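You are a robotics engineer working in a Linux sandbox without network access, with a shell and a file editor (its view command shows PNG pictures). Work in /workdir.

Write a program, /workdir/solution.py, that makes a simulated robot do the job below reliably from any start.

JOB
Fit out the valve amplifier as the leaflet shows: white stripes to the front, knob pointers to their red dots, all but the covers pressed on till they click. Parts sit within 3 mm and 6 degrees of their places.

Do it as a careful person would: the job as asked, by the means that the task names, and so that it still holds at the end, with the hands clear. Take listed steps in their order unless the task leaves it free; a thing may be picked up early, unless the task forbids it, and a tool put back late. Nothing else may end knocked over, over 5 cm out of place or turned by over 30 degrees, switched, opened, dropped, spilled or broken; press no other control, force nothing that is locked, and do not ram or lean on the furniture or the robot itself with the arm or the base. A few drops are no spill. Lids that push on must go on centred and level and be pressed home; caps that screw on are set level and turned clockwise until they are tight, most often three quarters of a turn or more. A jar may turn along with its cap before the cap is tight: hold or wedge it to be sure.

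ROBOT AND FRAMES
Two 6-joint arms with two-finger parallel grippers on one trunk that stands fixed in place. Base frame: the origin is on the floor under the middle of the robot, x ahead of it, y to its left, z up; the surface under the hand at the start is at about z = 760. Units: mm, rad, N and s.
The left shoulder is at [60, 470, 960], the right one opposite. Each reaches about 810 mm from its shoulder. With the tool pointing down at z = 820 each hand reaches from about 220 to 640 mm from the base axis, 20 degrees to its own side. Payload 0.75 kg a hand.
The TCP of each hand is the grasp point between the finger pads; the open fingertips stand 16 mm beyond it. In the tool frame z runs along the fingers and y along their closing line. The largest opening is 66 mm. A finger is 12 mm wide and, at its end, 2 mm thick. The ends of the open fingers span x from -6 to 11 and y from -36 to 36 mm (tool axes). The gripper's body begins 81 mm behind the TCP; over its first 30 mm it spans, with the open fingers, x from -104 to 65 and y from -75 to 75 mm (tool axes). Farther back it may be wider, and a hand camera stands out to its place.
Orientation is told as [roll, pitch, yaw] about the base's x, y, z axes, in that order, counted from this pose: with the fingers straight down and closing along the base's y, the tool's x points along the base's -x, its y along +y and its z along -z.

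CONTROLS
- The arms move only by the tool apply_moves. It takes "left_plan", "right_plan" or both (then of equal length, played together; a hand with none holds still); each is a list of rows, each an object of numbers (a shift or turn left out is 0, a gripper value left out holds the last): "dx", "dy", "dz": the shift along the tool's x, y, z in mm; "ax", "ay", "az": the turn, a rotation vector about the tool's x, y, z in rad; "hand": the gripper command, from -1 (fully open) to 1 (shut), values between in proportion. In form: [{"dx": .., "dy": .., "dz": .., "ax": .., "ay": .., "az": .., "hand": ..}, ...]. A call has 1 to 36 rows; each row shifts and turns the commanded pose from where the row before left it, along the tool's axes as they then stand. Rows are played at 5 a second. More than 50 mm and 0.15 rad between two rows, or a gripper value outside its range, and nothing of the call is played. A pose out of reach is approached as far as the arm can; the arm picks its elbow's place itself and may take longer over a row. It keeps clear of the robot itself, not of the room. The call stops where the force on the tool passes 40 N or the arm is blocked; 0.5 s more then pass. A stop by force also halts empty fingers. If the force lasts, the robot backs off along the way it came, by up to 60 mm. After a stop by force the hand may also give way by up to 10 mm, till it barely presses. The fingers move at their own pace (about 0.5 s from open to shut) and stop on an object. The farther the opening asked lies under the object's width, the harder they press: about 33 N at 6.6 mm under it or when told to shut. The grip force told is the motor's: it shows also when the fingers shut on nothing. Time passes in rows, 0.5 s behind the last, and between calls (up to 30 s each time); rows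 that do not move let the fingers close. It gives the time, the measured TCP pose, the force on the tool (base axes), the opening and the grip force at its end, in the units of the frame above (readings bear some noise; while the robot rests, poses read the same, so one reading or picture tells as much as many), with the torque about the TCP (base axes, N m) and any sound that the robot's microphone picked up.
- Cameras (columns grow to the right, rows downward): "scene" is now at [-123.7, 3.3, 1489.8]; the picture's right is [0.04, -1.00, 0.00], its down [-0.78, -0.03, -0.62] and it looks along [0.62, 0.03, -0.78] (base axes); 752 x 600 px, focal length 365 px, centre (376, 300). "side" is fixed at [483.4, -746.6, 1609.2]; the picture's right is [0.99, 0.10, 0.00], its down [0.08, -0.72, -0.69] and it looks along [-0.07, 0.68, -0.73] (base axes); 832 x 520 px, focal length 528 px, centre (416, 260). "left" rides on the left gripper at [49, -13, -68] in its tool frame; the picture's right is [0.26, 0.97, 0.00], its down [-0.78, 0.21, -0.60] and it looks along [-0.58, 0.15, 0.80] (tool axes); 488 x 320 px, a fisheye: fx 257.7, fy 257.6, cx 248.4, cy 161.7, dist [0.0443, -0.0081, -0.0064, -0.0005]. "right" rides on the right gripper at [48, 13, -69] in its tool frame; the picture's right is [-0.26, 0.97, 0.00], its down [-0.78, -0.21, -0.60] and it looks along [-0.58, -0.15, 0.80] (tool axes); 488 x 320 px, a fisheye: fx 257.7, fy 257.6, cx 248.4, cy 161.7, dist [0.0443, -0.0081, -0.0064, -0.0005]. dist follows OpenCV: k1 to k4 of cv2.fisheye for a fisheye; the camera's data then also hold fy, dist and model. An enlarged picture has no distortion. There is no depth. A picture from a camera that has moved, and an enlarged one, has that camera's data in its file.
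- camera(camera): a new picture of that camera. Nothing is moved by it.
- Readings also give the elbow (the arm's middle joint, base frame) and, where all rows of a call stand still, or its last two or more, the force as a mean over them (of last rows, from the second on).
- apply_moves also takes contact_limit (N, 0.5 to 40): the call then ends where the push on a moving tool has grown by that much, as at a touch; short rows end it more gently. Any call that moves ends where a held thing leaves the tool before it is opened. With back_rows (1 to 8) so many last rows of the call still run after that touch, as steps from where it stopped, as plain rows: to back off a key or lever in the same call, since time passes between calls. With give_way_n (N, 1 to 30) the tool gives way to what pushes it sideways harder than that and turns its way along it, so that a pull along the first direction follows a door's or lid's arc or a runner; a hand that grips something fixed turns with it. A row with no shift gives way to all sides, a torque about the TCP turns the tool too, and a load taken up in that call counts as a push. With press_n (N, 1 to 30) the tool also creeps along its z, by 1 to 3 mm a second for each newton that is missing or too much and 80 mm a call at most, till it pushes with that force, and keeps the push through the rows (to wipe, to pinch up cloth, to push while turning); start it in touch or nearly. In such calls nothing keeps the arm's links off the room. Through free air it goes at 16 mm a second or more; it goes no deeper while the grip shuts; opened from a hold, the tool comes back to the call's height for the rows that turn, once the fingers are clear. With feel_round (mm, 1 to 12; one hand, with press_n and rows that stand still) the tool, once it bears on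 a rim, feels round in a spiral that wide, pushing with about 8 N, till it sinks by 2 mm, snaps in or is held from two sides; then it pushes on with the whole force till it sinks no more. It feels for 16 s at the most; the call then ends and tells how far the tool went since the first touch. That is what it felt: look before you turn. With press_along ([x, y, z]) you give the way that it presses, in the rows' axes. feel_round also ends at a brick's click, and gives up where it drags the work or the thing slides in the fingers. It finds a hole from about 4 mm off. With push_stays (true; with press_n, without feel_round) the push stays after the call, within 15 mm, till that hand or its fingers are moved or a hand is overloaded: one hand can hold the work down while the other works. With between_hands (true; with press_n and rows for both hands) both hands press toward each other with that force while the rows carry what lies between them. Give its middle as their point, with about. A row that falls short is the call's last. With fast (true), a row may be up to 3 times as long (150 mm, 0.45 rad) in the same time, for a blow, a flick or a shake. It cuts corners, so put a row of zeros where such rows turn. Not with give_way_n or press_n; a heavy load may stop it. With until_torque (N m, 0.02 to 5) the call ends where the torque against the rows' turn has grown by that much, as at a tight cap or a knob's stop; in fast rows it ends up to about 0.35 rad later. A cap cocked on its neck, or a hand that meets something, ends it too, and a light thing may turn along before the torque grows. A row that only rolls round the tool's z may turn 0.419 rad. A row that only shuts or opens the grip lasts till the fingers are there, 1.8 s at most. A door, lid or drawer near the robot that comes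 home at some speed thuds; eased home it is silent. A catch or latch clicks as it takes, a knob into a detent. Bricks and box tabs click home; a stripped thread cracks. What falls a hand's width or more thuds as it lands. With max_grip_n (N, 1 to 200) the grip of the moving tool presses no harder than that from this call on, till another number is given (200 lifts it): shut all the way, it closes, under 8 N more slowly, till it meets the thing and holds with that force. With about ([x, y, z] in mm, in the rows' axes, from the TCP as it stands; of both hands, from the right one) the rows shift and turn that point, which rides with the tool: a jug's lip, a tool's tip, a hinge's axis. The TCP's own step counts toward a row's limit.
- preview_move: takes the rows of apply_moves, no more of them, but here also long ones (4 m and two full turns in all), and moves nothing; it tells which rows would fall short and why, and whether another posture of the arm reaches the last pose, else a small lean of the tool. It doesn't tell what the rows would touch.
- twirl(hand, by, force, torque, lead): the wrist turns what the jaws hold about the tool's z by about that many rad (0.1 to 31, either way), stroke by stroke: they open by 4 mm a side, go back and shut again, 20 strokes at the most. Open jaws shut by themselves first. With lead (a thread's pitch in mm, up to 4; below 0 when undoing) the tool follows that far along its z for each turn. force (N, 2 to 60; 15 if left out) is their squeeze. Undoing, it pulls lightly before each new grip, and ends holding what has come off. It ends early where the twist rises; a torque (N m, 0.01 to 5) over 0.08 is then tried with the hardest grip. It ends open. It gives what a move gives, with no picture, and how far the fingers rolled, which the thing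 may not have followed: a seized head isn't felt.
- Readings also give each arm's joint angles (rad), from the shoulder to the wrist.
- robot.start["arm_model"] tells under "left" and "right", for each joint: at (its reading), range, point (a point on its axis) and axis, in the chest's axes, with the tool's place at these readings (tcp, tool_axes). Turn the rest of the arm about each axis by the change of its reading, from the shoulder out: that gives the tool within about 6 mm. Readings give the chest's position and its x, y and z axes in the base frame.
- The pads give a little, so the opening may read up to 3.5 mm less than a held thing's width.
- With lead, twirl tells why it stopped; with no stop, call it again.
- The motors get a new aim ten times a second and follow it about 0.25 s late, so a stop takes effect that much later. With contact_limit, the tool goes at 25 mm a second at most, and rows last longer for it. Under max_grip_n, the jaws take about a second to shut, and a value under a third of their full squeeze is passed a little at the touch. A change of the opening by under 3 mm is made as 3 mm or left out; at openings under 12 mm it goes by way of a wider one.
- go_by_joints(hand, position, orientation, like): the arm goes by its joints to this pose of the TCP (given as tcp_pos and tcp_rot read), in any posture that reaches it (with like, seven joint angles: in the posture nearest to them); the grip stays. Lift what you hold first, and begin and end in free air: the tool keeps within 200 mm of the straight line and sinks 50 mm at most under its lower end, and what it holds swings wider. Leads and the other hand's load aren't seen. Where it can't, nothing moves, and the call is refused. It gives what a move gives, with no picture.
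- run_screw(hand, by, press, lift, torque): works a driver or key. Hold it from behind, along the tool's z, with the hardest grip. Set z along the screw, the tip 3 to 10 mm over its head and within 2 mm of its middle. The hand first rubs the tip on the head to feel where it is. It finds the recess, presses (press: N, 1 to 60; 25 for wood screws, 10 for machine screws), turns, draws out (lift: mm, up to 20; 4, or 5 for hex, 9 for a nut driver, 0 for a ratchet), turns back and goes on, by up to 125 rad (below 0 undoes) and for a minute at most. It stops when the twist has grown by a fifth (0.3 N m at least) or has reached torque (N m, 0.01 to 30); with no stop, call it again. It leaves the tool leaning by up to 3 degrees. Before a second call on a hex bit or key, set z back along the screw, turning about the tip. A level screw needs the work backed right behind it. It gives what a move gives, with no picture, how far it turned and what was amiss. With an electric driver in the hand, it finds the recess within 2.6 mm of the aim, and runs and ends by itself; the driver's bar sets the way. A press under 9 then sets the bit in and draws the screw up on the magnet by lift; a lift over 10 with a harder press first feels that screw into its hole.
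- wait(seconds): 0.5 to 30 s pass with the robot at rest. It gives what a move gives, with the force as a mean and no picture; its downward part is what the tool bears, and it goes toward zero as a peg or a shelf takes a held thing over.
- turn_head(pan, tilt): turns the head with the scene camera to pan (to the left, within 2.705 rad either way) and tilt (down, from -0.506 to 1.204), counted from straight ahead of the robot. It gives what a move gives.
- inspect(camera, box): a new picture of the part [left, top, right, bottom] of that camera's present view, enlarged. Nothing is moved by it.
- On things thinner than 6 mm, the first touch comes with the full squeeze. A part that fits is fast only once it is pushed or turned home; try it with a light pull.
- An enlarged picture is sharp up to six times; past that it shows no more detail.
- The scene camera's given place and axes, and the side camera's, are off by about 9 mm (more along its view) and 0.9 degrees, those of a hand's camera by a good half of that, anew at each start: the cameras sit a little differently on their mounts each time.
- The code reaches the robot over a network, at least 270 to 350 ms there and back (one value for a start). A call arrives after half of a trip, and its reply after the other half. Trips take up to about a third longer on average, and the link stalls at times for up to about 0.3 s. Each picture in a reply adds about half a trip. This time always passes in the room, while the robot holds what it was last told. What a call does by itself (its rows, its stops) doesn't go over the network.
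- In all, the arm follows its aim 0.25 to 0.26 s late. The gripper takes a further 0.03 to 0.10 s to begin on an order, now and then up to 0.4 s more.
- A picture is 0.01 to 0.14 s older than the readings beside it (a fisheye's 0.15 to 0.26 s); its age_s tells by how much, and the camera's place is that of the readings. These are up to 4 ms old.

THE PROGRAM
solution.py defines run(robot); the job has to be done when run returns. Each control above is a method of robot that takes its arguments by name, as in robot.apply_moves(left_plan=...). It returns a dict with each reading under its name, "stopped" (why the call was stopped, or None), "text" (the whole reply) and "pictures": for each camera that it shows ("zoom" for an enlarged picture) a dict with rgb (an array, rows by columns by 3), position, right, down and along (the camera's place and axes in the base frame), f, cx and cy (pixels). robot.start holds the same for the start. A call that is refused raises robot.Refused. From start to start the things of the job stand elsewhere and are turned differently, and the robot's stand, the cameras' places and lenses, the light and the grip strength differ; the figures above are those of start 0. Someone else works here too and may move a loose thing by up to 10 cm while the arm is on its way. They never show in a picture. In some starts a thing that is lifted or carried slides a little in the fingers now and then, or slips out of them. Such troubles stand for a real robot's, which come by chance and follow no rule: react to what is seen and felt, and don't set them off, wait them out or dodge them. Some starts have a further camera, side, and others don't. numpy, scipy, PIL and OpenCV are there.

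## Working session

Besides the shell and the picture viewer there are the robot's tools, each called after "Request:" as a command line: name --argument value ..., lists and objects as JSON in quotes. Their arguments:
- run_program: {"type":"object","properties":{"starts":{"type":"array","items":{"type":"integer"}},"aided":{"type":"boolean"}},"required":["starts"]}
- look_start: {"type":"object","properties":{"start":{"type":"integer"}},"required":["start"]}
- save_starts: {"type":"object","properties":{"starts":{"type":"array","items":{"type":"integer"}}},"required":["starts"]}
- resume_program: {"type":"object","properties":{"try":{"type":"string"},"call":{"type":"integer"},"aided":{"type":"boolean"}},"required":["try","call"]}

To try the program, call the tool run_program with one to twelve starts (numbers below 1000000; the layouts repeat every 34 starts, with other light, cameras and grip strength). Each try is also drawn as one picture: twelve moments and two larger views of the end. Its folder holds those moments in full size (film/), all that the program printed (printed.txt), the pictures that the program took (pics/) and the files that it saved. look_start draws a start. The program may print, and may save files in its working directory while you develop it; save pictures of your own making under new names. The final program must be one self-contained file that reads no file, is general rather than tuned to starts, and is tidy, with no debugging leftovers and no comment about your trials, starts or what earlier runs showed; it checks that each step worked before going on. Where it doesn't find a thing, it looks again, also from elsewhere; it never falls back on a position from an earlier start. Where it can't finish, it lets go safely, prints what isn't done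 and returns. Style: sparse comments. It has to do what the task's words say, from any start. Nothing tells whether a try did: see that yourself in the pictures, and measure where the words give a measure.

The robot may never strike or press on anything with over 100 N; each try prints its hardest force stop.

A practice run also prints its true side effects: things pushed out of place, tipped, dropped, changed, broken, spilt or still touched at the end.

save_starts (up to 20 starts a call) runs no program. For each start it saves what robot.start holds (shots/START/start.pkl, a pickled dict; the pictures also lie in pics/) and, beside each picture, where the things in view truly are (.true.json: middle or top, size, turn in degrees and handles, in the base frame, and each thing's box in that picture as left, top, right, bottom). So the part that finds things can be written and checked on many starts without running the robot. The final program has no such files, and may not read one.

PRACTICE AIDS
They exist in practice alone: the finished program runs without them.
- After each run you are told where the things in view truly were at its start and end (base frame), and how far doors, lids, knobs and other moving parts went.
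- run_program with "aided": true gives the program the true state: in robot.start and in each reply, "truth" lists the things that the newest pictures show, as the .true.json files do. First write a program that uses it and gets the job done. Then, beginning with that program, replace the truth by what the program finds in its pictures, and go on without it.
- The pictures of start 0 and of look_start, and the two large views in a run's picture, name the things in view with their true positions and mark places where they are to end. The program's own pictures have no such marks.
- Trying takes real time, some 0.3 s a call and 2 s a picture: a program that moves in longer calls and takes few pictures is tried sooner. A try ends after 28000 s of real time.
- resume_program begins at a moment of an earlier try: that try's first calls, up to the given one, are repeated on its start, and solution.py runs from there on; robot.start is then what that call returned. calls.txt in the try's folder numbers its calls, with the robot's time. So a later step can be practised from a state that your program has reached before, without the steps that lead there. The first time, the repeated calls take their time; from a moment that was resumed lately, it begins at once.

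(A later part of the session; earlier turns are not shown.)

```bash
cd /workdir && cat src/c_parts.py src/e_search.py
```

```text
# ---------------------------------------------------------------- solids

class Solid:
    """An upright box with rounded vertical edges; without flat sides it is a cylinder."""

    def __init__(self, pose, low, high, radius=0.0, half=(0, 0)):
        self.pose = pose @ shift(z=(low + high) / 2)
        self.into = inverse(self.pose)
        self.centre = self.pose[:3, 3]
        self.half = np.array([*half, (high - low) / 2])
        self.radius = radius
        self.reach = np.hypot(norm(self.half[:2]) + radius, self.half[2])

    def distance(self, points):
        x, y, z = np.moveaxis(abs(apply(self.into, points)) - self.half, -1, 0)
        return corner_distance(corner_distance(x, y) - self.radius, z)

    def surface(self, step):
        if self.radius:
            ring = self.radius * circle(np.linspace(0, 2 * PI, int(7 * self.radius / step) + 4, endpoint=False))
            heights = np.linspace(-self.half[2], self.half[2], int(2 * self.half[2] / step) + 2)
            points = [ring + z * Z for z in heights] + [ring[::2] / 2 + z * Z for z in heights[[0, -1]]]
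            return apply(self.pose, np.concatenate(points))
        axes = [np.linspace(-h, h, int(2 * h / step) + 2) for h in self.half]
        grid = np.stack(np.meshgrid(*axes), -1).reshape(-1, 3)
        return apply(self.pose, grid[np.isclose(abs(grid), self.half).any(1)])


def corner_distance(a, b):
    return np.minimum(np.maximum(a, b), 0) + np.sqrt(np.maximum(a, 0) ** 2 + np.maximum(b, 0) ** 2)


def block(pose, x, y, z):
    return Solid(pose @ shift(sum(x) / 2, sum(y) / 2), *z, half=((x[1] - x[0]) / 2, (y[1] - y[0]) / 2))


def distance_to(solids, points, limit=40.0):
    flat = points.reshape(-1, 3)
    result = np.full(len(flat), limit)
    square = (flat * flat).sum(1)
    for solid in solids:
        near = np.flatnonzero(square - 2 * flat @ solid.centre < (solid.reach + limit) ** 2 - solid.centre @ solid.centre)
        result[near] = np.minimum(result[near], solid.distance(flat[near]))
    return result.reshape(points.shape[:-1])


class Fingers:
    DEPTH = np.array([-72, -55, -40, -20, 0, 8, 16])
    BACK = np.array([-20, -27, -24, -17, -8, -4.5, -1.5])
    FRONT = np.array([20, 29, 25, 17.5, 11.5, 10, 8.5])
    THICKNESS = np.array([31, 28, 25, 18, 9.5, 6, 2.5])

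    def __init__(self, pose, opening, sweep):
        self.pose, self.into, self.gap, self.sweep = pose, inverse(pose), opening / 2, sweep / 2
        self.centre, self.reach = apply(pose, -35 * Z), 80

    def section(self, z):
        return (np.interp(z, self.DEPTH, table) for table in (self.BACK, self.FRONT, self.THICKNESS + self.sweep))

    def distance(self, points):
        x, y, z = np.moveaxis(apply(self.into, points), -1, 0)
        back, front, thickness = self.section(z)
        across = np.maximum(self.gap - abs(y), (abs(y) - self.gap - thickness) * 0.92)
        return corner_distance(corner_distance(np.maximum(back - x, x - front) * 0.93, across), abs(z + 28) - 44)

    def surface(self, step):
        points = []
        for z in (16, 11, 6, 0, -7, -14, -22, -30, -39, -48, -58):
            back, front, thickness = self.section(z)
            points += [[x, side * (self.gap + t), z] for x in np.linspace(back, front, int((front - back) / step) + 3)
                       for t in (0, thickness) for side in (1, -1)]
        return apply(self.pose, points)


def gripper_solids(pose, opening, sweep=0):
    return [Fingers(pose, opening, sweep),
            block(pose, (-34, 28), (-76, 76), (-97, -71)),
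            block(pose, (-114, 20), (-25, 25), (-135, -94)),
            block(pose, (28, 65), (-25, 25), (-100, -69)),
            Solid(pose, -232, -132, 34)]


def arm_solids(arm, q):
    links = arm.links(q + arm.offsets)
    return [block(arm.base @ links[1], (-30, 30), (-40, 40), (0, 300)),
            Solid(arm.base @ links[2], -70, FOREARM + 20, 42)]


TRANSFORMERS = np.array([[67, y, DECK_Z] for y in (103.2, -103.2)])
SHAFTS = np.array([[-66, y, DECK_Z] for y in (108, 0, -108)])
CHASSIS = ([Solid(shift(), 0, DECK_Z, half=(100, 135))]
           + [Solid(shift(*p), -13, 0, 15) for p in SOCKETS]
           + [Solid(shift(*p), 0, 43, half=(24, 24)) for p in TRANSFORMERS]
           + [Solid(shift(*p), 0, 15, 4) for p in SHAFTS])


# ---------------------------------------------------------------- the parts

class Round:
    """A kind of part that is turned about its z. Its x points to the stripe or pointer."""

    def __init__(self, name, profile):
        self.name = name
        self.z, self.r = np.array([row[:2] for row in profile], float).T
        self.colours = np.array([row[2] for row in profile[:-1]])
        self.length, self.radius = self.z[-1], self.r.max()
        self.slopes = unit(np.stack([np.diff(self.z), -np.diff(self.r)], -1))
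        self.sharp = (self.colours[1:] != self.colours[:-1]) | ((self.slopes[1:] * self.slopes[:-1]).sum(1) < 0.5)

    def solids(self, pose):
        pins = [Solid(pose, 0, self.z[0], 10)] if self.z[0] else []
        if "glass" not in self.colours:
            return [Solid(pose, self.z[0], self.length, self.radius)] + pins
        return pins + [Solid(pose, 11, 31, 14.8), Solid(pose, 31, self.length - 3.5, self.r[3]),
                       Solid(pose, self.length - 16, self.length, 0.65 * self.r[3])]

    def facing(self, eye, angles):
        """The cosine between each band's normal and the way to the eye, by band and angle."""
        out = circle(angles) @ eye - self.r[:-1, None]
        return (self.slopes[:, :1] * out + self.slopes[:, 1:] * (eye[2] - self.z[:-1, None])) / norm(eye)

    def skin(self, eye=None):
        """Points on the surface, or those that face an eye at this place, and their colours."""
        lengths = np.r_[0, np.cumsum(np.hypot(np.diff(self.z), np.diff(self.r)))]
        along = np.arange(2.5, lengths[-1], 4.0)
        band = np.searchsorted(lengths, along) - 1
        z, r = np.interp(along, lengths, self.z), np.interp(along, lengths, self.r)
        angles = np.linspace(0, 2 * PI, 20, endpoint=False)
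        seen = np.ones(len(angles), bool) if eye is None else self.facing(eye, angles)[band] > 0.35
        k, a = np.nonzero(seen & (r[:, None] > 5))
        return circle(angles[a]) * r[k, None] + z[k, None] * Z, self.colours[band[k]]

    def outline(self, eye):
        """Points on the edges that an eye at this place sees, and the edges' directions."""
        angles = np.linspace(0, 2 * PI, 40, endpoint=False)
        seen = self.facing(eye, angles) > 0
        k, a = np.nonzero((seen[1:] ^ seen[:-1]) | (seen[1:] & self.sharp[:, None]))
        points = [circle(angles[a]) * self.r[k + 1, None] + self.z[k + 1, None] * Z]
        ways = [circle(angles[a] + PI / 2)]
        for k in np.flatnonzero(np.diff(self.z) > 3):
            cosine = (self.r[k] - self.slopes[k, 1] / self.slopes[k, 0] * (eye[2] - self.z[k])) / (norm(eye[:2]) + 1e-6)
            if abs(cosine) < 0.97:
                for out in circle(np.arctan2(eye[1], eye[0]) + np.array([1, -1]) * np.arccos(cosine)):
                    a, b = (out * self.r[j] + self.z[j] * Z for j in (k, k + 1))
                    points.append(along_edge(a, b, eye))
                    ways.append(unit(b - a) + 0 * points[-1])
        return np.concatenate(points), np.concatenate(ways)


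def along_edge(a, b, eye):
    count = int(norm(np.cross(b - a, unit(eye - a))) / 2.3) + 1
    return a + (b - a) * ((np.arange(count) + 0.5) / count)[:, None]


class Box:
    def __init__(self, name, half, length):
        self.name, self.half, self.length, self.radius = name, half, length, max(half)

    def solids(self, pose):
        return [Solid(pose, 0, self.length, half=self.half)]

    def skin(self, eye=None):
        solid = self.solids(shift())[0]
        points = solid.surface(9)
        if eye is not None:
            points = points[solid.distance(points + 3 * unit(eye - points)) > 1]
        return points, np.full(len(points), "red")

    def outline(self, eye):
        half = np.array([*self.half, self.length / 2])
        middle, points, ways = half[2] * Z, [], []
        faces = [sign * axis for axis in (X, Y, Z) for sign in (1, -1)]
        for i, m in enumerate(faces):
            for n in faces[:i - i % 2]:
                if max((eye - middle - m * half) @ m, (eye - middle - n * half) @ n) > 0:
                    way = np.cross(m, n)
                    a, b = (middle + (m + n + end * way) * (half - 0.25) for end in (0.93, -0.93))
                    points.append(along_edge(a, b, eye))
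                    ways.append(way + 0 * points[-1])
        return np.concatenate(points), np.concatenate(ways)


class Tray(Box):
    RINGS = np.array([[x, y, MAT_Z] for x in (-95, 0, 95) for y in (-72, 0, 72)])
    INNER, OUTER, RIM = 10.5, 16.5, 12.0

    def solids(self, pose):
        return super().solids(pose) + [Solid(pose @ shift(*p), 0, self.RIM, self.OUTER) for p in self.RINGS]

    def outline(self, eye):
        points, ways = super().outline(eye)
        out = circle(np.arange(16) * PI / 8)
        rims = [p + radius * out + self.RIM * Z for p in self.RINGS for radius in (self.INNER, self.OUTER)]
        return np.concatenate([points[::4], *rims]), np.concatenate([ways[::4]] + [np.cross(Z, out)] * len(rims))


def valve(name, length, radius, colour):
    dome = [(length - drop, share * radius, "mirror") for drop, share in ((6.2, 0.97), (3, 0.73), (0.8, 0.39), (0, 0))]
    return Round(name, [(11, 0, colour), (11, 14.8, colour), (27, 14.8, "glass"),
                        (42 if radius > 15 else 29.9, radius, "glass"), (length - 8.7, radius, "glass"), *dome])


TRAY = Tray("tray", (140, 110), MAT_Z)
MAT = Box("mat", (140, 115), MAT_Z)
COVER = Box("transformer cover", (27, 27), 48.0)
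CAPACITOR = Round("capacitor", [(11, 0, "black"), (11, 14.8, "black"), (27, 14.8, "blue"), (61.6, 14.8, "blue"),
                                (63.2, 13.2, "blue"), (63.2, 11, "mirror"), (63.2, 0, "")])
RECTIFIER = valve("rectifier valve", 95.2, 17.9, "brown")
POWER = valve("power valve", 83.3, 14.5, "black")
DRIVER = valve("driver valve", 59.2, 13.75, "red")
KNOB = Round("amplifier knob", [(0, 0, "cream"), (0, 13.5, "cream"), (15.8, 13.5, "cream"), (16.5, 12.8, "cream"),
                                (16.5, 0, "")])
SHIELD = Round("valve shield", [(0, 0, "hollow"), (0, 16.9, "steel"), (0, 18.5, "steel"), (68, 18.5, "mirror"),
                                (68, 7, "hollow"), (68, 0, "")])
PLUGS = (CAPACITOR, RECTIFIER, POWER, DRIVER)


class Part:
    def __init__(self, kind, pose):
        self.kind, self.pose = kind, pose
        self.failures = 0
        self.forget_mark()

    def forget_mark(self):
        self.keyed = self.kind in (COVER, SHIELD)
        self.unseen = np.ones(360, bool)
        self.closed_end = 0.0

    @property
    def centre(self):
        return apply(self.pose, self.kind.length / 2 * Z)

    @property
    def upright(self):
        return abs(self.pose[2, 2]) > 0.85

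    def solids(self):
        return self.kind.solids(self.pose)


# ---------------------------------------------------------------- finding the parts

# Coolness, redness and lightness against the mats and the table: mean and spread.
TONES = {"ground": ((-0.02, -0.01, 0.15), (0.06, 0.025, 0.4)),
         "red": ((-0.33, 0.48, -0.5), (0.2, 0.17, 0.35)),
         "blue": ((0.98, 0.03, -0.1), (0.22, 0.06, 0.35)),
         "brown": ((-0.24, 0.08, -0.42), (0.11, 0.035, 0.3)),
         "cream": ((0.15, -0.06, 0.55), (0.08, 0.025, 0.35)),
         "black": ((0.26, 0.02, -0.6), (0.11, 0.035, 0.25)),
         "hollow": ((0.22, 0.0, -0.4), (0.13, 0.035, 0.45)),
         "glass": ((0.22, 0.01, -0.25), (0.1, 0.035, 0.3)),
         "mirror": ((0.28, 0.0, 0.03), (0.08, 0.03, 0.3)),
         "steel": ((0.26, 0.0, 0.3), (0.1, 0.03, 0.4))}
COLOURS = list(TONES)
CELL = 4.0
Sighting = namedtuple("Sighting", "score kind fit")


def covered(view, solids):
    """Which pixels show one of these solids."""
    mask = np.zeros(view.green.shape, np.uint8)
    for solid in solids:
        points = solid.surface(max(6, solid.reach / 10))
        halves = [points[::2], points[1::2]] if isinstance(solid, Fingers) else [points]
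        for local in (apply(inverse(view.pose), half) for half in halves):
            local = local[local[:, 2] > 0.2 * norm(local)]
            if len(local):
                cv2.fillConvexPoly(mask, cv2.convexHull(view.pixel(local).astype(np.int32)), 1)
    return cv2.dilate(mask, np.ones((3, 3))) > 0


@lru_cache(20)
def tones(view):
    red, green, blue = np.moveaxis(np.log(cv2.GaussianBlur(np.float32(view.rgb), (0, 0), 0.8) + 8), -1, 0)
    tone = np.dstack([blue - red, red - 1.7 * green + 0.7 * blue, green])
    ground = plane_grid(4 * Z, (135, 450), 15).reshape(-1, 3)
    ground = ground[in_sight(view, ground, CHASSIS)]
    ground = ground[np.argsort(norm(ground - view.pose[:3, 3]))[:400]]
    samples = view.sample(tone, ground) if len(ground) > 20 else tone.reshape(-1, 3)
    return tone - np.float32([*np.median(samples[:, :2], 0), np.percentile(samples[:, 2], 40)])


def colour_evidence(tone):
    """For each colour: up to 1 where the tone is that colour's, down to -1 where it is the ground's."""
    tone = np.moveaxis(tone, -1, 0).copy()
    evidence = np.array([np.log(0.012 + np.exp(-0.5 * sum(((t - m) / s) ** 2 for t, m, s in zip(tone, *model)))) / 4
                         for model in TONES.values()])
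    evidence -= evidence[0]
    evidence[COLOURS.index("mirror")] = 0.6 + 0.2 * evidence[COLOURS.index("mirror")]
    return evidence


def near_views(views, point):
    return [view for view in views if view.inside(view.project(point), -20) and norm(view.pose[:3, 3] - point) < 2 * view.focal[0]]


def find_mat(kind, side, views, solids):
    """A mat is darker than the table all along its edges."""
    middle = np.array([0, 290 * side, MAT_Z])
    area, views = plane_grid(middle, (240, 220), 2), near_views(views, middle)
    steps = 0
    for view in views:
        light = view.sample(np.where(covered(view, solids + view.robot), np.nan, tones(view)[..., 2]), area)
        light[~view.inside(view.project(area))] = np.nan
        steps = steps + np.nan_to_num(np.dstack(np.gradient(light))).clip(-0.1, 0.1)
    grid, yaws, scores = plane_grid(0, (180, 170), 2), np.radians(np.arange(-30, 31)), []
    for yaw in yaws:
        outside = (kind.solids(turn(2, yaw) @ shift(z=-4))[0].distance(grid) / 4).clip(-1, 1)
        scores.append(cv2.matchTemplate(steps, np.dstack(np.gradient(outside)).astype(np.float32), cv2.TM_CCORR))
    k, i, j = np.unravel_index(np.argmax(scores), np.shape(scores))
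    rough = shift(*area[i + grid.shape[0] // 2, j + grid.shape[1] // 2, :2]) @ turn(2, yaws[k])

    def refine(pose):
        return fit_edges(kind, pose, views, solids, pose, (2.5, 2.5, 0.3, 0.1, 0.1, 1.2))

    for axis in (Y, X) if kind is TRAY else ():
        fits = [refine(rough @ shift(*step * axis)) for step in range(-27, 28, 9)]
        rough = max(fits, key=lambda fit: fit.share).pose
    return refine(rough)


def colour_volume(views, area, solids):
    """The views' mean evidence for each colour, in cells above the area."""
    cells = (area[:, :, None] + np.arange(27)[:, None] * CELL * Z).astype(np.float32)
    standing = [solid for solid in solids if solid.half[2] > Tray.RIM / 2]
    total, count = np.zeros((len(COLOURS), *cells.shape[:3]), np.float32), np.zeros(cells.shape[:3], np.float32)
    strips = [np.s_[..., j:j + 20, :] for j in range(0, cells.shape[1], 20)]
    for view in views:
        free, evidence = np.float32(~covered(view, standing + view.robot)), colour_evidence(tones(view))
        for strip in strips:
            local = apply(inverse(view.pose), cells[:, strip[1]]).astype(np.float32)
            uv = view.pixel(local)
            seen = lookup(free, uv) * (norm(local) < 2 * view.focal[0])
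            if seen.any():
                total[strip] += [lookup(image, uv) * seen for image in evidence]
                count[strip] += seen
    for strip in strips:
        inside = distance_to(solids, cells[:, strip[1]], 1.0) < -1
        total[strip] = np.where(inside, -1, total[strip] / np.maximum(count[strip] + 0.5, 2.5))
    return total


def resting_poses(kind):
    if kind is COVER:
        return [turn(2, yaw) for yaw in np.arange(9) * PI / 18]
    poses = [turn(2, yaw) @ shift(-kind.length / 2, 0, kind.radius) @ turn(1, PI / 2) for yaw in np.arange(24) * PI / 12]
    return poses + [shift()] + ([end_for_end(kind, shift())] if kind is CAPACITOR else [])


def colour_weights(colours):
    """Weights that keep a small patch of colour from being outvoted by the large ones."""
    names, index, counts = np.unique(colours, return_inverse=True, return_counts=True)
    weights = counts[index] ** -0.5
    return np.array([COLOURS.index(name) for name in names])[index], weights / weights.sum()


def tell_tale(kind, pose, eye=None):
    """The part's skin and colours. A standing shield's side mirrors the ground, so only its top counts."""
    points, colours = kind.skin(eye)
    if kind is SHIELD and abs(pose[2, 2]) > 0.85:
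        top = np.concatenate([radius * circle(np.arange(16) * PI / 8) for radius in (10, 13, 16)]) + kind.length * Z
        return top, np.full(len(top), "steel")
    return points, colours


def likely_poses(kind, volume, area, count):
    rim = 13
    nx, ny = np.array(area.shape[:2]) - 2 * rim
    poses = [shift(z=floor) @ pose for pose in resting_poses(kind) for floor in (0, MAT_Z + 1)]
    scores = np.zeros((len(poses), nx, ny), np.float32)
    for score, pose in zip(scores, poses):
        points, colours = tell_tale(kind, pose)
        colours, weights = colour_weights(colours)
        points = points - 3 * unit(points - kind.length / 2 * Z)
        cells = (apply(pose, points) / CELL + [rim, rim, 0]).round().astype(int)
        for colour, weight, (i, j, k) in zip(colours[::3], weights[::3], cells[::3]):
            score += np.float32(3 * weight) * volume[colour, i:i + nx, j:j + ny, k]
    found = []
    for group in np.split(np.arange(len(poses)), [48, 50]):
        best = scores[group].max(0, initial=-1)
        best -= ndimage.grey_opening(np.pad(best, 15, "edge"), 15)[15:-15, 15:-15].clip(0)
        for i, j in np.argwhere(((best == ndimage.maximum_filter(best, 7)) & (best > 0.05))[1:-1, 1:-1]) + 1:
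            found.append((best[i, j], shift(*area[i + rim, j + rim]) @ poses[group[scores[group, i, j].argmax()]]))
    return sorted(found, key=lambda each: -each[0])[:count]


def colour_match(kind, fit, solids):
    """How well the part's colours show where they should; the worst colour counts most."""
    colours, values = [], []
    for view, pose in fit.by_view.items():
        points, names = tell_tale(kind, pose, apply(inverse(pose), view.pose[:3, 3]))
        seen = in_sight(view, apply(pose, points), solids)
        if seen.any():
            evidence = colour_evidence(view.sample(tones(view), apply(pose, points[seen])))
            values += [evidence[COLOURS.index(name), i] for i, name in enumerate(names[seen])]
            colours += list(names[seen])
    means = [np.mean(values, where=np.equal(colours, name)) for name in set(colours) if colours.count(name) > len(colours) / 20]
    return (min(means) + np.mean(means)) / 2 if means else -1


def pin_glint(fit, solids):
    """How speckled the pictures are where the pins should be, from 0 to 1."""
    pins = np.concatenate([8.7 * circle(np.arange(32) * PI / 16) + z * Z for z in (4, 7)])
    glints = []
    for view, pose in fit.by_view.items():
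        seen = in_sight(view, apply(pose, pins), solids + [Solid(pose, 11, 60, 14.8)])
        if seen.sum() > 20:
            glints.append(np.ptp(np.percentile(view.sample(tones(view), apply(pose, pins[seen]))[:, 2], [10, 90])))
    return min(np.median(glints) / 0.5, 1) if glints else 0.5


def overlap(kind, pose, solids):
    points = apply(pose, kind.skin()[0])
    return -min(distance_to(solids, points, 1.0).min(), points[:, 2].min())


def examine(kind, pose, views, solids):
    middle, upright = apply(pose, kind.length / 2 * Z), abs(pose[2, 2]) > 0.85
    spread = (2, 2, 3, 1.5, 1.5, 6) if upright and kind is not COVER else (2.5, 2.5, 2, 5, 5, 10)
    fit = fit_edges(kind, pose, near_views(views, middle), solids, shift(*middle), spread)
    score = min(fit.share, 0.6) * (0.3 + colour_match(kind, fit, solids)) * min(fit.count / 150, 1)
    if kind is POWER and not upright:
        score *= 0.6 + 0.5 * pin_glint(fit, solids)
    return Sighting(score * np.interp(overlap(kind, fit.pose, solids), (2.5, 9), (1, 0)), kind, fit)


def polish(kind, pose, views, solids):
    """Examines the part also in the poses that look much like this one."""
    if kind is COVER:
        middle = shift(z=kind.length / 2)
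        poses = [pose @ middle @ turn(axis, angle) @ inverse(middle) for axis in (0, 1) for angle in (0, 0.3, -0.3, PI / 2)]
    elif abs(pose[2, 2]) > 0.85:
        poses = [pose @ shift(z=along) for along in (0, -6, 6, 12)]
    else:
        poses = [each @ shift(z=along) for each in (pose, end_for_end(kind, pose)) for along in (0, -5, 5)]
    return max((examine(kind, each, views, solids) for each in poses), key=lambda each: each.score)


def find_parts(views, wanted, solids, area):
    """Finds parts of the wanted kinds (a list, with repeats) besides the known solids; the surest first."""
    found, wanted = [], list(wanted)

    def known(but=None):
        return solids + [s for each in found if each is not but for s in each.kind.solids(each.fit.pose)]

    for least in (0.38, 0.32, 0.26, 0.21):
        if not wanted:
            break
        guesses = [(examine(kind, pose, views, known()), score)
                   for volume in [colour_volume(views, area, known())] for kind in dict.fromkeys(wanted)
                   for score, pose in likely_poses(kind, volume, area, 2 * wanted.count(kind) + 3)]
        for (score, kind, fit), colour in sorted(guesses, key=lambda guess: -guess[0].score):
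            if kind in wanted and max(score, colour * fit.share) > least / 3 and overlap(kind, fit.pose, known()) < 10:
                sighting = polish(kind, fit.pose, views, known())
                if sighting.score > least:
                    found.append(sighting)
                    wanted.remove(kind)
    parts = []
    for each in found:
        best = polish(each.kind, each.fit.pose, views, known(each))
        parts.append(Part(best.kind, best.fit.pose))
        parts[-1].score = best.score  #dbg
        adopt_fit(parts[-1], best.fit, known(each))
    tones.cache_clear()
    return parts
```

```bash
cd /workdir && cat src/f_plan.py
```

```text
# ---------------------------------------------------------------- planning

class Slot:
    """A place for a part; entry is how far the part slides down into it."""

    def __init__(self, kind, pose, entry):
        self.kind, self.pose, self.entry = kind, pose, entry


Grasps = namedtuple("Grasps", "poses costs")
Plan = namedtuple("Plan", "cost arm grasps meeting")

FACING_FRONT = shift(z=-12) @ turn(2, PI)
SLOTS = [Slot(kind, shift(*p) @ seat, entry) for kind, places, seat, entry in (
    (COVER, TRANSFORMERS, shift(), 43),
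    (CAPACITOR, SOCKETS[[2, 0]], FACING_FRONT, 12),
    (RECTIFIER, SOCKETS[[1]], FACING_FRONT, 12),
    (POWER, SOCKETS[[6, 5, 4, 3]], FACING_FRONT, 12),
    (DRIVER, SOCKETS[[8, 7]], FACING_FRONT, 12),
    (KNOB, SHAFTS, shift(z=2), 12),
    (SHIELD, SOCKETS[[7, 8]], shift(z=-13), 58)) for p in places]

BEYOND_WORK_AREA = [block(shift(), (270, 600), (-900, 900), (0, 330)),
                    block(shift(), (-800, 600), (700, 900), (0, 900)),
                    Solid(shift(263, 670), 0, 220, 68, (100, 150)),
                    block(shift(), (80, 300), (-800, -480), (0, 90))]
# In the robot's own frame, with the distance that it keeps.
ROBOT_BODY = [block(shift(), (-300, 182), (-570, 570), (600, 850))] + [Solid(shift(60, y), 850, 1000, 110) for y in (470, -470)]
PAD_X = 3.5
PAD = shift(PAD_X, 0, 8)
FINGERTIPS = np.array([PAD_X, 0, 16])
PLAY = {"pick": 13, "tight pick": 7, "place": 7, "handover": 13}
STAND_OFF = 55.0
HANDOVER_COST = 5.0
WOBBLE = 0.21
RUN_UP = 20.0
STOPOVERS = (shift(-132, np.arange(-100, 101, 25))[:, None] @ turn(2, np.arange(24) * PI / 12)).reshape(-1, 4, 4)

# Where the pads may lie: height on the part, and least and most degrees between the tool and a grasp from the top.
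HOLDS = {COVER: ((34, 0, 120), (14, 60, 180)),
         CAPACITOR: ((20, 45, 180), (31, 0, 180), (42, 0, 135), (53, 0, 120)),
         RECTIFIER: ((19, 90, 180), (50, 30, 150), (63, 0, 135), (77, 0, 120)),
         POWER: ((19, 45, 180), (39, 30, 135), (53, 0, 135), (66, 0, 120)),
         DRIVER: ((19, 45, 180), (37, 0, 105), (44, 0, 120)),
         KNOB: ((9, 0, 180),),
         SHIELD: ((13, 60, 180), (28, 30, 180), (42, 0, 150), (56, 0, 120))}


def opening_for(kind, purpose):
    return min(FULL_OPENING, 2 * kind.radius + PLAY[purpose])


@lru_cache
def all_grasps(kind):
    """Tool poses in the part's frame."""
    rows = np.array([(about, side, height, tilt, depth)
                     for about in range(0, 360, 90 if kind is COVER else 15)
                     for side in ((-13, 0, 13) if kind is COVER else (0,))
                     for height, least, most in HOLDS[kind]
                     for tilt in range(-165, 181, 15) if least <= abs(tilt) <= most
                     for depth in ((6, 11) if 30 < abs(tilt) < 150 or kind is KNOB else (8,))], float)
    about, side, height, tilt, depth = rows.T
    poses = turn(2, np.radians(about)) @ shift(side, 0, height) @ turn(1, PI - np.radians(tilt)) @ shift(-PAD_X, 0, -depth)
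    swing = np.maximum(abs(height - 0.55 * kind.length) - 18, 0) / (3 if kind is SHIELD else 10)
    return Grasps(poses, 0.8 * (depth > 10) + abs(side) / 20 + swing)


@lru_cache
def odd_grasps(kind):
    """More grasps from the side of x, for a part that lies in a narrow place."""
    lowest, highest = HOLDS[kind][0][0] - 4, HOLDS[kind][-1][0] + 5
    rows = np.random.default_rng(0).uniform([-0.7, lowest, 0.4, 7], [0.7, highest, PI - 0.4, 12], (4000, 4))
    about, height, tilt, depth = rows[(kind is not RECTIFIER) | (abs(rows[:, 1] - 34) > 12)].T
    poses = turn(2, PI + about) @ shift(z=height) @ turn(1, tilt) @ turn(2, PI * np.arange(len(tilt))) @ shift(-PAD_X, 0, -depth)
    return Grasps(poses, 0.5 + (depth - 7) / 5)


@lru_cache
def gripper_cloud(opening, sweep=0):
    fingers, *body, _ = gripper_solids(shift(), opening, sweep)
    points = np.concatenate([fingers.surface(11)] + [solid.surface(17) for solid in body])
    return points, np.clip(-points[:, 2] / 25, 0, 4)


def clearance(arm, q, opening, solids, floor=0, load=np.zeros((0, 3)), limit=12.0):
    """For each posture, how far the hand, its load and the forearm keep from the solids and the table."""
    links = arm.links(q + arm.offsets)
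    tool = arm.base @ links[-1]
    points, margins = gripper_cloud(round(opening))
    points = np.r_[points, load]
    gaps = distance_to(ROBOT_BODY, apply(arm.shoulder @ arm.links(q)[-1], points), limit + 4)
    points = apply(tool, points)
    gaps = np.minimum(gaps, np.minimum(distance_to(solids, points, limit + 4), points[..., 2] - floor))
    gaps -= np.r_[margins, np.zeros(len(load))]
    spine = np.concatenate([apply(tool, np.arange(-200, -140, 25)[:, None] * Z),
                            apply(arm.base @ links[2], np.arange(0, 301, 30)[:, None] * Z)], 1)
    return np.minimum(gaps.min(1), np.minimum(distance_to(solids, spine, limit + 50), spine[..., 2] - floor).min(1) - 50)


def tightness(gap, least):
    return np.where(gap < least, np.inf, (np.maximum(least + 5 - gap, 0) / 2) ** 2)


def awkwardness(q):
    margin = joint_margin(q)
    stretch = np.maximum(1.1 - q[..., 2], 0) / 0.3
    return np.where(margin < 0, np.inf, (np.maximum(0.25 - margin, 0) / 0.2) ** 2 + stretch ** 2)


def way_out(tool):
    """The steepest way up that leaves a part between the open fingers untouched."""
    across = tool[..., :3, 1]
    return unit(Z - across[..., 2:] * across)


def moved(pose, offset):
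    return shift(*np.moveaxis(offset, -1, 0)) @ pose


def access_costs(arm, tools, lift, opening, solids):
    """What it costs to come down to these tool poses."""
    up = way_out(tools)
    low, high = arm.joints_for(tools), arm.joints_for(moved(tools, lift * up))
    costs = np.maximum(awkwardness(low), awkwardness(high))
    costs[(abs(low - high).max(1) > 0.8) | (tools[:, 2, 2] > 0.05) | (up[:, 2] < 0.8)] = np.inf
    for rise in (0, 12):
        open_ = np.flatnonzero(costs < np.inf)
        if len(open_):
            q = arm.joints_for(moved(tools[open_], rise * up[open_]))
            costs[open_] += tightness(clearance(arm, q, opening, solids, limit=7), 0.7) * (0.3 if rise else 0.7)
    return costs


def pick_costs(arm, part, grasps, solids, purpose):
    tools = part.pose @ grasps
    costs = access_costs(arm, tools, 40, opening_for(part.kind, purpose), solids)
    return costs + 1.5 * (1 + tools[:, 2, 2]) + 6 * tools[:, 2, 1] ** 2 + 2.5 * (purpose == "tight pick")


def pick_options(arm, part, solids):
    def usable(poses, costs):
        costs = costs + np.minimum(*(pick_costs(arm, part, poses, solids, purpose) for purpose in ("pick", "tight pick")))
        return Grasps(poses[costs < np.inf], costs[costs < np.inf])

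    poses, costs = all_grasps(part.kind)
    if part.kind is COVER or part.upright:
        return usable(poses, costs)
    upward = turn(2, np.arctan2(part.pose[2, 1], part.pose[2, 0]))
    options = usable(upward @ poses, costs)
    if len(options.costs) < 12:
        poses, costs = odd_grasps(part.kind)
        options = Grasps(*map(np.concatenate, zip(options, usable(upward @ poses, costs))))
    return options


def wedged(part, tray):
    """Whether the part stands with its pins caught on the wall of a ring."""
    offset = norm((part.pose[:3, 3] - apply(tray.pose, TRAY.RINGS))[:, :2]).min()
    return part.kind in PLUGS and part.pose[2, 2] > 0.9 and 7 < offset < 27


def wobble(foot, phases, leans):
    """Motions that lean a standing part about its pins, toward each of these sides."""
    pivot = shift(*foot + 6 * Z)
    return pivot @ turn(2, phases) @ turn(1, WOBBLE * leans) @ turn(2, -phases) @ inverse(pivot)


def wobble_options(arm, part, solids):
    poses, costs = pick_options(arm, part, solids)
    costs = costs + 10 * (1 + poses[:, 2, 2])
    for motion in wobble(part.pose[:3, 3], np.arange(6) * PI / 3, 1) if len(costs) else ():
        q = arm.joints_for(motion @ part.pose @ poses)
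        costs += (awkwardness(q) + tightness(clearance(arm, q, 2 * part.kind.radius, solids, limit=7), 1)) / 3
    best = costs < costs.min(initial=np.inf) + 2
    return Grasps(poses[best], costs[best])


def shove_way(part, end):
    """The shift along its axis that brings one end (1: top, -1: foot) of a lying part clear of the chassis."""
    way = end * unit(part.pose[:3, 2] * [1, 1, 0])
    steps = np.arange(16, 260, 2)[:, None] * way
    return steps[np.argmax(distance_to(CHASSIS, part.centre + way * part.kind.length / 2 + steps, 60.0) > 46 - 3 * end)]


def shove_options(arm, part, solids):
    """Poses of the shut fingers, in a lying part's frame, from which they can slide it along its axis."""
    side, lean, yaw = np.random.default_rng(0).uniform(0, [2 * PI, 0.7, 2 * PI], (800, 3)).T
    tools = turn(2, side) @ turn(1, lean) @ turn(2, yaw) @ turn(1, PI) @ shift(*-FINGERTIPS)
    options = []
    for end in (1, -1):
        way = shove_way(part, end)
        starts = moved(tools, part.centre - unit(way) * (part.kind.length / 2 + RUN_UP) - 4 * Z)
        costs = access_costs(arm, starts, 40, 0, solids + part.solids())
        costs[(starts[:, :3, 2] @ unit(way) < -0.1) | ((part.centre + way)[0] < -125)] = np.inf
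        for share in np.linspace(0, 1, int(norm(way) / 15) + 3)[1:]:
            open_ = costs < np.inf
            passing = moved(starts[open_], share * (way + RUN_UP * unit(way)))
            costs[open_] = np.maximum(costs[open_], access_costs(arm, passing, 40, 0, solids))
            if overlap(part.kind, moved(part.pose, share * way), solids) > 5:
                costs[:] = np.inf
        if costs.min() < np.inf:
            afterward = pick_options(arm, Part(part.kind, moved(part.pose, way)), solids).costs.min(initial=20)
            costs += 3 * lean + norm(way) / 60 + afterward
        options.append((inverse(part.pose) @ starts[costs < np.inf], costs[costs < np.inf]))
    return Grasps(*map(np.concatenate, zip(*options)))


def cheapest(starts):
    """The cost, the arm and the grasp of the best among these options."""
    arm = min(starts, key=lambda each: starts[each].costs.min())
    return starts[arm].costs.min(), arm, starts[arm].poses[starts[arm].costs.argmin()]


def seat_poses(slot):
    count = {COVER: 4, SHIELD: 24}.get(slot.kind, 1)
    return slot.pose @ turn(2, np.arange(count) * 2 * PI / count)


def hidden_by_hand(tools, opening, points, eye):
    """For each tool pose, whether the hand hides each of the points from the eye."""
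    rays = points[..., None, :] + unit(eye - points)[..., None, :] * RAY_STEPS[2:29, None]
    local = apply(inverse(tools), rays.reshape(*rays.shape[:-3], -1, 3))
    return (distance_to(gripper_solids(shift(), opening), local, 5.0) < 1).reshape(len(tools), *rays.shape[-3:-1]).any(2)


def hands_cost(kind, first, second):
    """What it costs for the two hands to hold the part at once, for each pair of grasps."""
    relative = inverse(first)[:, None] @ second
    facing = relative[..., 2, 2]
    width = 2 * kind.radius
    sweep = opening_for(kind, "handover") - width
    points, margins = gripper_cloud(width, sweep)
    solids = gripper_solids(shift(), width, sweep)
    gaps = np.where(facing < 0.3, 12.0, 0)
    for chosen in (points[:, 2] > -10, points[:, 2] <= -10):
        for poses in (relative, inverse(relative)):
            open_ = gaps >= 3
            found = distance_to(solids, apply(poses[open_], points[chosen]), 22.0) - 3 * margins[chosen]
            gaps[open_] = np.minimum(gaps[open_], found.min(1))
    return HANDOVER_COST + tightness(gaps, 3) + 0.7 * (1 + facing)


def shortlist(grasps, count, rng):
    best = np.argsort(grasps.costs + 3 * rng.random(len(grasps.costs)))[:count]
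    best = best[grasps.costs[best] < np.inf]
    return Grasps(grasps.poses[best], grasps.costs[best])


def cheapest_chain(layers, links):
    totals, choices = layers[0].costs, []
    for link, layer in zip(links, layers[1:]):
        choices.append((totals[:, None] + link).argmin(0))
        totals = (totals[:, None] + link).min(0) + layer.costs
    chain = [totals.argmin()]
    for choice in choices[::-1]:
        chain.insert(0, choice[chain[0]])
    return totals.min(), chain


class Planner:
    """Finds the grasps, and the handovers between them, that bring a part to one slot."""

    def __init__(self, arms, slot, solids, eye, rng):
        self.arms, self.slot, self.kind, self.solids, self.eye, self.rng = arms, slot, slot.kind, solids, eye, rng
        count = 5000
        middle = (arms[0].base[1, 3] + arms[1].base[1, 3]) / 2
        self.aloft = shift(*rng.uniform([-70, middle - 130, 170], [70, middle + 130, 310], (count, 3)).T)
        self.aloft[:, :3, :3] = Rotation.from_quat(rng.normal(size=(count, 4))).as_matrix()
        self.aloft = self.aloft @ shift(z=-self.kind.length / 2)
        self.endings = {}

    def other(self, arm):
        return self.arms[arm is self.arms[0]]

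    def seat_costs(self, arm, tools):
        kind, slot = self.kind, self.slot
        costs = access_costs(arm, tools, slot.entry + 18, opening_for(kind, "place"), self.solids)
        costs += (2 if kind is COVER else 4) * np.arccos(np.clip(-tools[:, 2, 2], -1, 1)) ** 2
        open_ = costs < np.inf
        if open_.any():
            front = slot.pose[:3, 3] + (kind.radius + 1) * circle(PI + np.array([-0.9, -0.2, 0.2, 0.9])) + 15 * Z
            costs[open_] += 4 * hidden_by_hand(tools[open_], 2 * kind.radius, front, self.eye).mean(1)
        return costs

    def place_costs(self, arm, grasps):
        """The cost of each grasp for each of the ways that the part may sit."""
        tools = (seat_poses(self.slot) @ grasps[:, None]).reshape(-1, 4, 4)
        _, first, same = np.unique(tools.reshape(-1, 16).round(2) + 0.0, axis=0, return_index=True, return_inverse=True)
        return self.seat_costs(arm, tools[first])[same.ravel()].reshape(len(grasps), -1)

    def ending(self, arm):
        if arm not in self.endings:
            poses, costs = all_grasps(self.kind)
            self.endings[arm] = Grasps(poses, costs + self.place_costs(arm, poses).min(1))
        return self.endings[arm]

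    def meeting(self, giver, held, taker, grasp):
        """A pose of the part in the air at which both hands can hold it."""
        hands, costs = [], self.aloft[:, 2, 3] / 100
        for arm, tool in ((giver, held), (taker, grasp)):
            near, far = (arm.joints_for(self.aloft @ tool @ shift(z=-back)) for back in (0, STAND_OFF))
            costs = costs + awkwardness(near) + awkwardness(far) + 0.25 * abs(near[:, 3]) + 0.1 * abs(near[:, 5])
            costs[abs(near - far).max(1) > 0.6] = np.inf
            hands.append((arm, near, far))
        best = np.argsort(costs)[:60]
        best = best[costs[best] < np.inf]
        for arm, near, far in hands:
            for q in (near, far):
                if len(best):
                    best = best[clearance(arm, q[best], FULL_OPENING, self.solids, limit=26) > 25]
        for i in best:
            if clearance(taker, hands[1][1][[i]], FULL_OPENING, arm_solids(giver, hands[0][1][i]), limit=31)[0] > 30:
                return self.aloft[i]
        return None

    def direct(self, arm, start):
        costs = start.costs + self.place_costs(arm, start.poses).min(1)
        return Plan(costs.min(), arm, [start.poses[costs.argmin()]], None)

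    def relay(self, arm, start, handovers):
        hands = [arm, self.other(arm)] * 2
        size = 80 if handovers == 1 else 25
        layers = [shortlist(start, size, self.rng),
                  *(shortlist(all_grasps(self.kind), 150, self.rng) for _ in range(handovers - 1)),
                  shortlist(self.ending(hands[handovers]), size if len(start.costs) > 1 or handovers > 1 else 2000, self.rng)]
        if len(layers[-1].costs):
            links = [hands_cost(self.kind, a.poses, b.poses) for a, b in zip(layers, layers[1:])]
            for _ in range(40):
                cost, chain = cheapest_chain(layers, links)
                if cost == np.inf:
                    break
                grasps = [layer.poses[i] for layer, i in zip(layers, chain)]
                for k in reversed(range(handovers)):
                    meeting = self.meeting(hands[k], grasps[k], hands[k + 1], grasps[k + 1])
                    if meeting is None:
                        links[k][chain[k], chain[k + 1]] = np.inf
                        break
                else:
                    return Plan(cost, arm, grasps, meeting)
        return Plan(np.inf, arm, [], None)

    def plan(self, starts, keyed):
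        """starts holds, for each arm, the grasps that it may begin with."""
        starts = {arm: start for arm, start in starts.items() if len(start.costs)}
        best = Plan(np.inf, None, [], None)
        for handovers in range(0 if keyed else 1, 4):
            for arm, start in starts.items():
                if best.cost > start.costs.min() + handovers * (HANDOVER_COST + 1):
                    plan = self.relay(arm, start, handovers) if handovers else self.direct(arm, start)
                    best = plan if plan.cost < best.cost else best
        return best

    def stopover(self, arm, held):
        """The cost and the place of standing the held part in front of the chassis, to take it up anew."""
        opening, onward = opening_for(self.kind, "pick"), np.full(len(STOPOVERS), np.inf)
        for taker in self.arms:
            poses, costs = shortlist(self.ending(taker), 12, self.rng)
            for pose, cost in zip(poses, costs):
                onward = np.minimum(onward, cost + access_costs(taker, STOPOVERS @ pose, 40, opening, self.solids))
        costs = onward + access_costs(arm, STOPOVERS @ held, 40, opening, self.solids) + abs(STOPOVERS[:, 1, 3]) / 200
        costs[distance_to(self.solids, STOPOVERS[:, :3, 3] + MAT_Z * Z) < self.kind.radius + 8] = np.inf
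        return costs.min() + HANDOVER_COST, Slot(self.kind, STOPOVERS[costs.argmin()], 0)

    def showing(self, arm, held):
        """A posture in which the scene camera sees the side of the held part where its mark should be."""
        height, normal = (self.kind.length + 1, Z) if self.kind is KNOB else (19, X)
        spots = apply(self.aloft, height * Z + (9 if self.kind is KNOB else 16) * circle(np.array([-0.5, -0.2, 0, 0.2, 0.5])))
        facing = (unit(self.eye - spots[:, 2]) * (self.aloft[:, :3, :3] @ normal)).sum(1)
        q = arm.joints_for(self.aloft @ held)
        costs = awkwardness(q) + 0.5 * abs(q - arm.q).max(1) + np.where(facing > 0.6, -4 * facing, np.inf)
        best = np.argsort(costs)[:120]
        costs = costs[best] + 6 * hidden_by_hand(self.aloft[best] @ held, 2 * self.kind.radius, spots[best], self.eye).mean(1)
        costs[clearance(arm, q[best], FULL_OPENING, self.solids, limit=36) < 35] = np.inf
        return q[best[costs.argmin()]] if costs.min() < np.inf else None


def resting_place(arm, mats, solids, keep_free):
    """Where the held part may be put down: an empty ring of the tray or else a free spot on a mat."""
    kind, held, options = arm.part.kind, inverse(arm.hold), []
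    yaws = turn(2, np.arange(24) * PI / 12)
    spots = np.concatenate([apply(mat.pose, plane_grid(MAT_Z * Z, (96, 72), 24)).reshape(-1, 3) for mat in mats])
    if kind in PLUGS:
        options.append((apply(mats[0].pose, TRAY.RINGS), shift(z=1), 11, 0))
    else:
        options += [(spots, shift(), 0, 0), (spots, end_for_end(kind, shift()), 0, 0)]
    roll = -np.arctan2(held[1, 2], held[0, 2])
    roll = turn(2, round(roll / PI * 2) * PI / 2 if kind is COVER else roll)
    options.append((spots, shift(-kind.length / 2, 0, kind.radius) @ turn(1, PI / 2) @ roll, 0, 30))
    body = np.concatenate([solid.surface(12) for solid in kind.solids(shift())])
    best = np.inf, None
    for places, rest, entry, penalty in options:
        poses = (shift(*places.T)[:, None] @ yaws @ rest).reshape(-1, 4, 4)
        points = apply(poses, body[body[:, 2] > 27] if entry else body)
        room = distance_to([solid for solid in solids if solid.half[2] > MAT_Z / 2], points, 25.0).min(1)
        costs = penalty + (25 - room) / 5 * (not entry) + norm(poses[:, :2, 3] - arm.pose[:2, 3]) / 200 + poses[:, 0, 0]
        costs[(room < 4) | (distance_to(keep_free, apply(poses, body), 5.0).min(1) < 4)] = np.inf
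        chosen = np.argsort(costs)[:400]
        costs = costs[chosen] + access_costs(arm, poses[chosen] @ held, 40, opening_for(kind, "pick"), solids)
        if costs.min() < best[0]:
            best = costs.min(), Slot(kind, poses[chosen[costs.argmin()]], entry)
    return best[1]


def joint_line(arm, a, b, stride=32.0):
    poses = arm.pose_at(np.linspace(a, b, 9))
    length = norm(np.diff(poses[:, :3, 3], axis=0)).sum()
    swing = sum(norm(nudge_of(step)[3:]) for step in inverse(poses[:-1]) @ poses[1:])
    return np.linspace(a, b, int(max(length / stride, swing / 12.5, abs(b - a).max() / 0.13)) + 2)[1:]


def route(arm, goal, opening, solids, load):
    """Joint angles that lead up, across and down to the goal, as low as is safe; None if there is no such way."""
    def gaps(q):
        return clearance(arm, q, opening, solids, load=load, limit=17)

    def column(q):
        path = arm.joints_for(shift(z=np.arange(0, 281, 20)) @ arm.pose_at(q))
        path[0] = q
        free = gaps(path)
        sound = (joint_margin(path) > -0.1) & (free > min(free[0] - 1.5, 6))
        sound[1:] &= abs(np.diff(path, axis=0)).max(1) < 0.4
        top = np.argmin(np.r_[True, sound[1:], False])
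        return path, np.flatnonzero(free[:top] > min(16, free[:top].max() - 1))

    (rise, exits), (fall, entries) = column(arm.q), column(goal)
    pairs = sorted(((i, j) for i in exits.tolist() for j in entries.tolist()), key=lambda pair: sum(pair) + max(pair))
    raised = np.array([(arm.q[0] + goal[0]) / 2, -0.35, 1.45, *(arm.q[3:] + goal[3:]) / 2])
    for vias in ([], [raised], [np.r_[arm.q[0], raised[1:3], arm.q[3:]], np.r_[goal[0], raised[1:3], goal[3:]]]):
        for i, j in pairs:
            corners = [rise[i], *vias, fall[j]]
            across = np.concatenate([joint_line(arm, a, b) for a, b in zip(corners, corners[1:])])
            free = gaps(np.r_[rise[[i]], (np.r_[rise[[i]], across[:-1]] + across) / 2, across])
            if free.min() > min(16, free[0] - 1, free[-1] - 1):
                return np.concatenate([rise[1:i + 1], rise[[i] * (i > 0)], across, fall[[j] * (j > 0)], fall[:j][::-1]])
    return None
```

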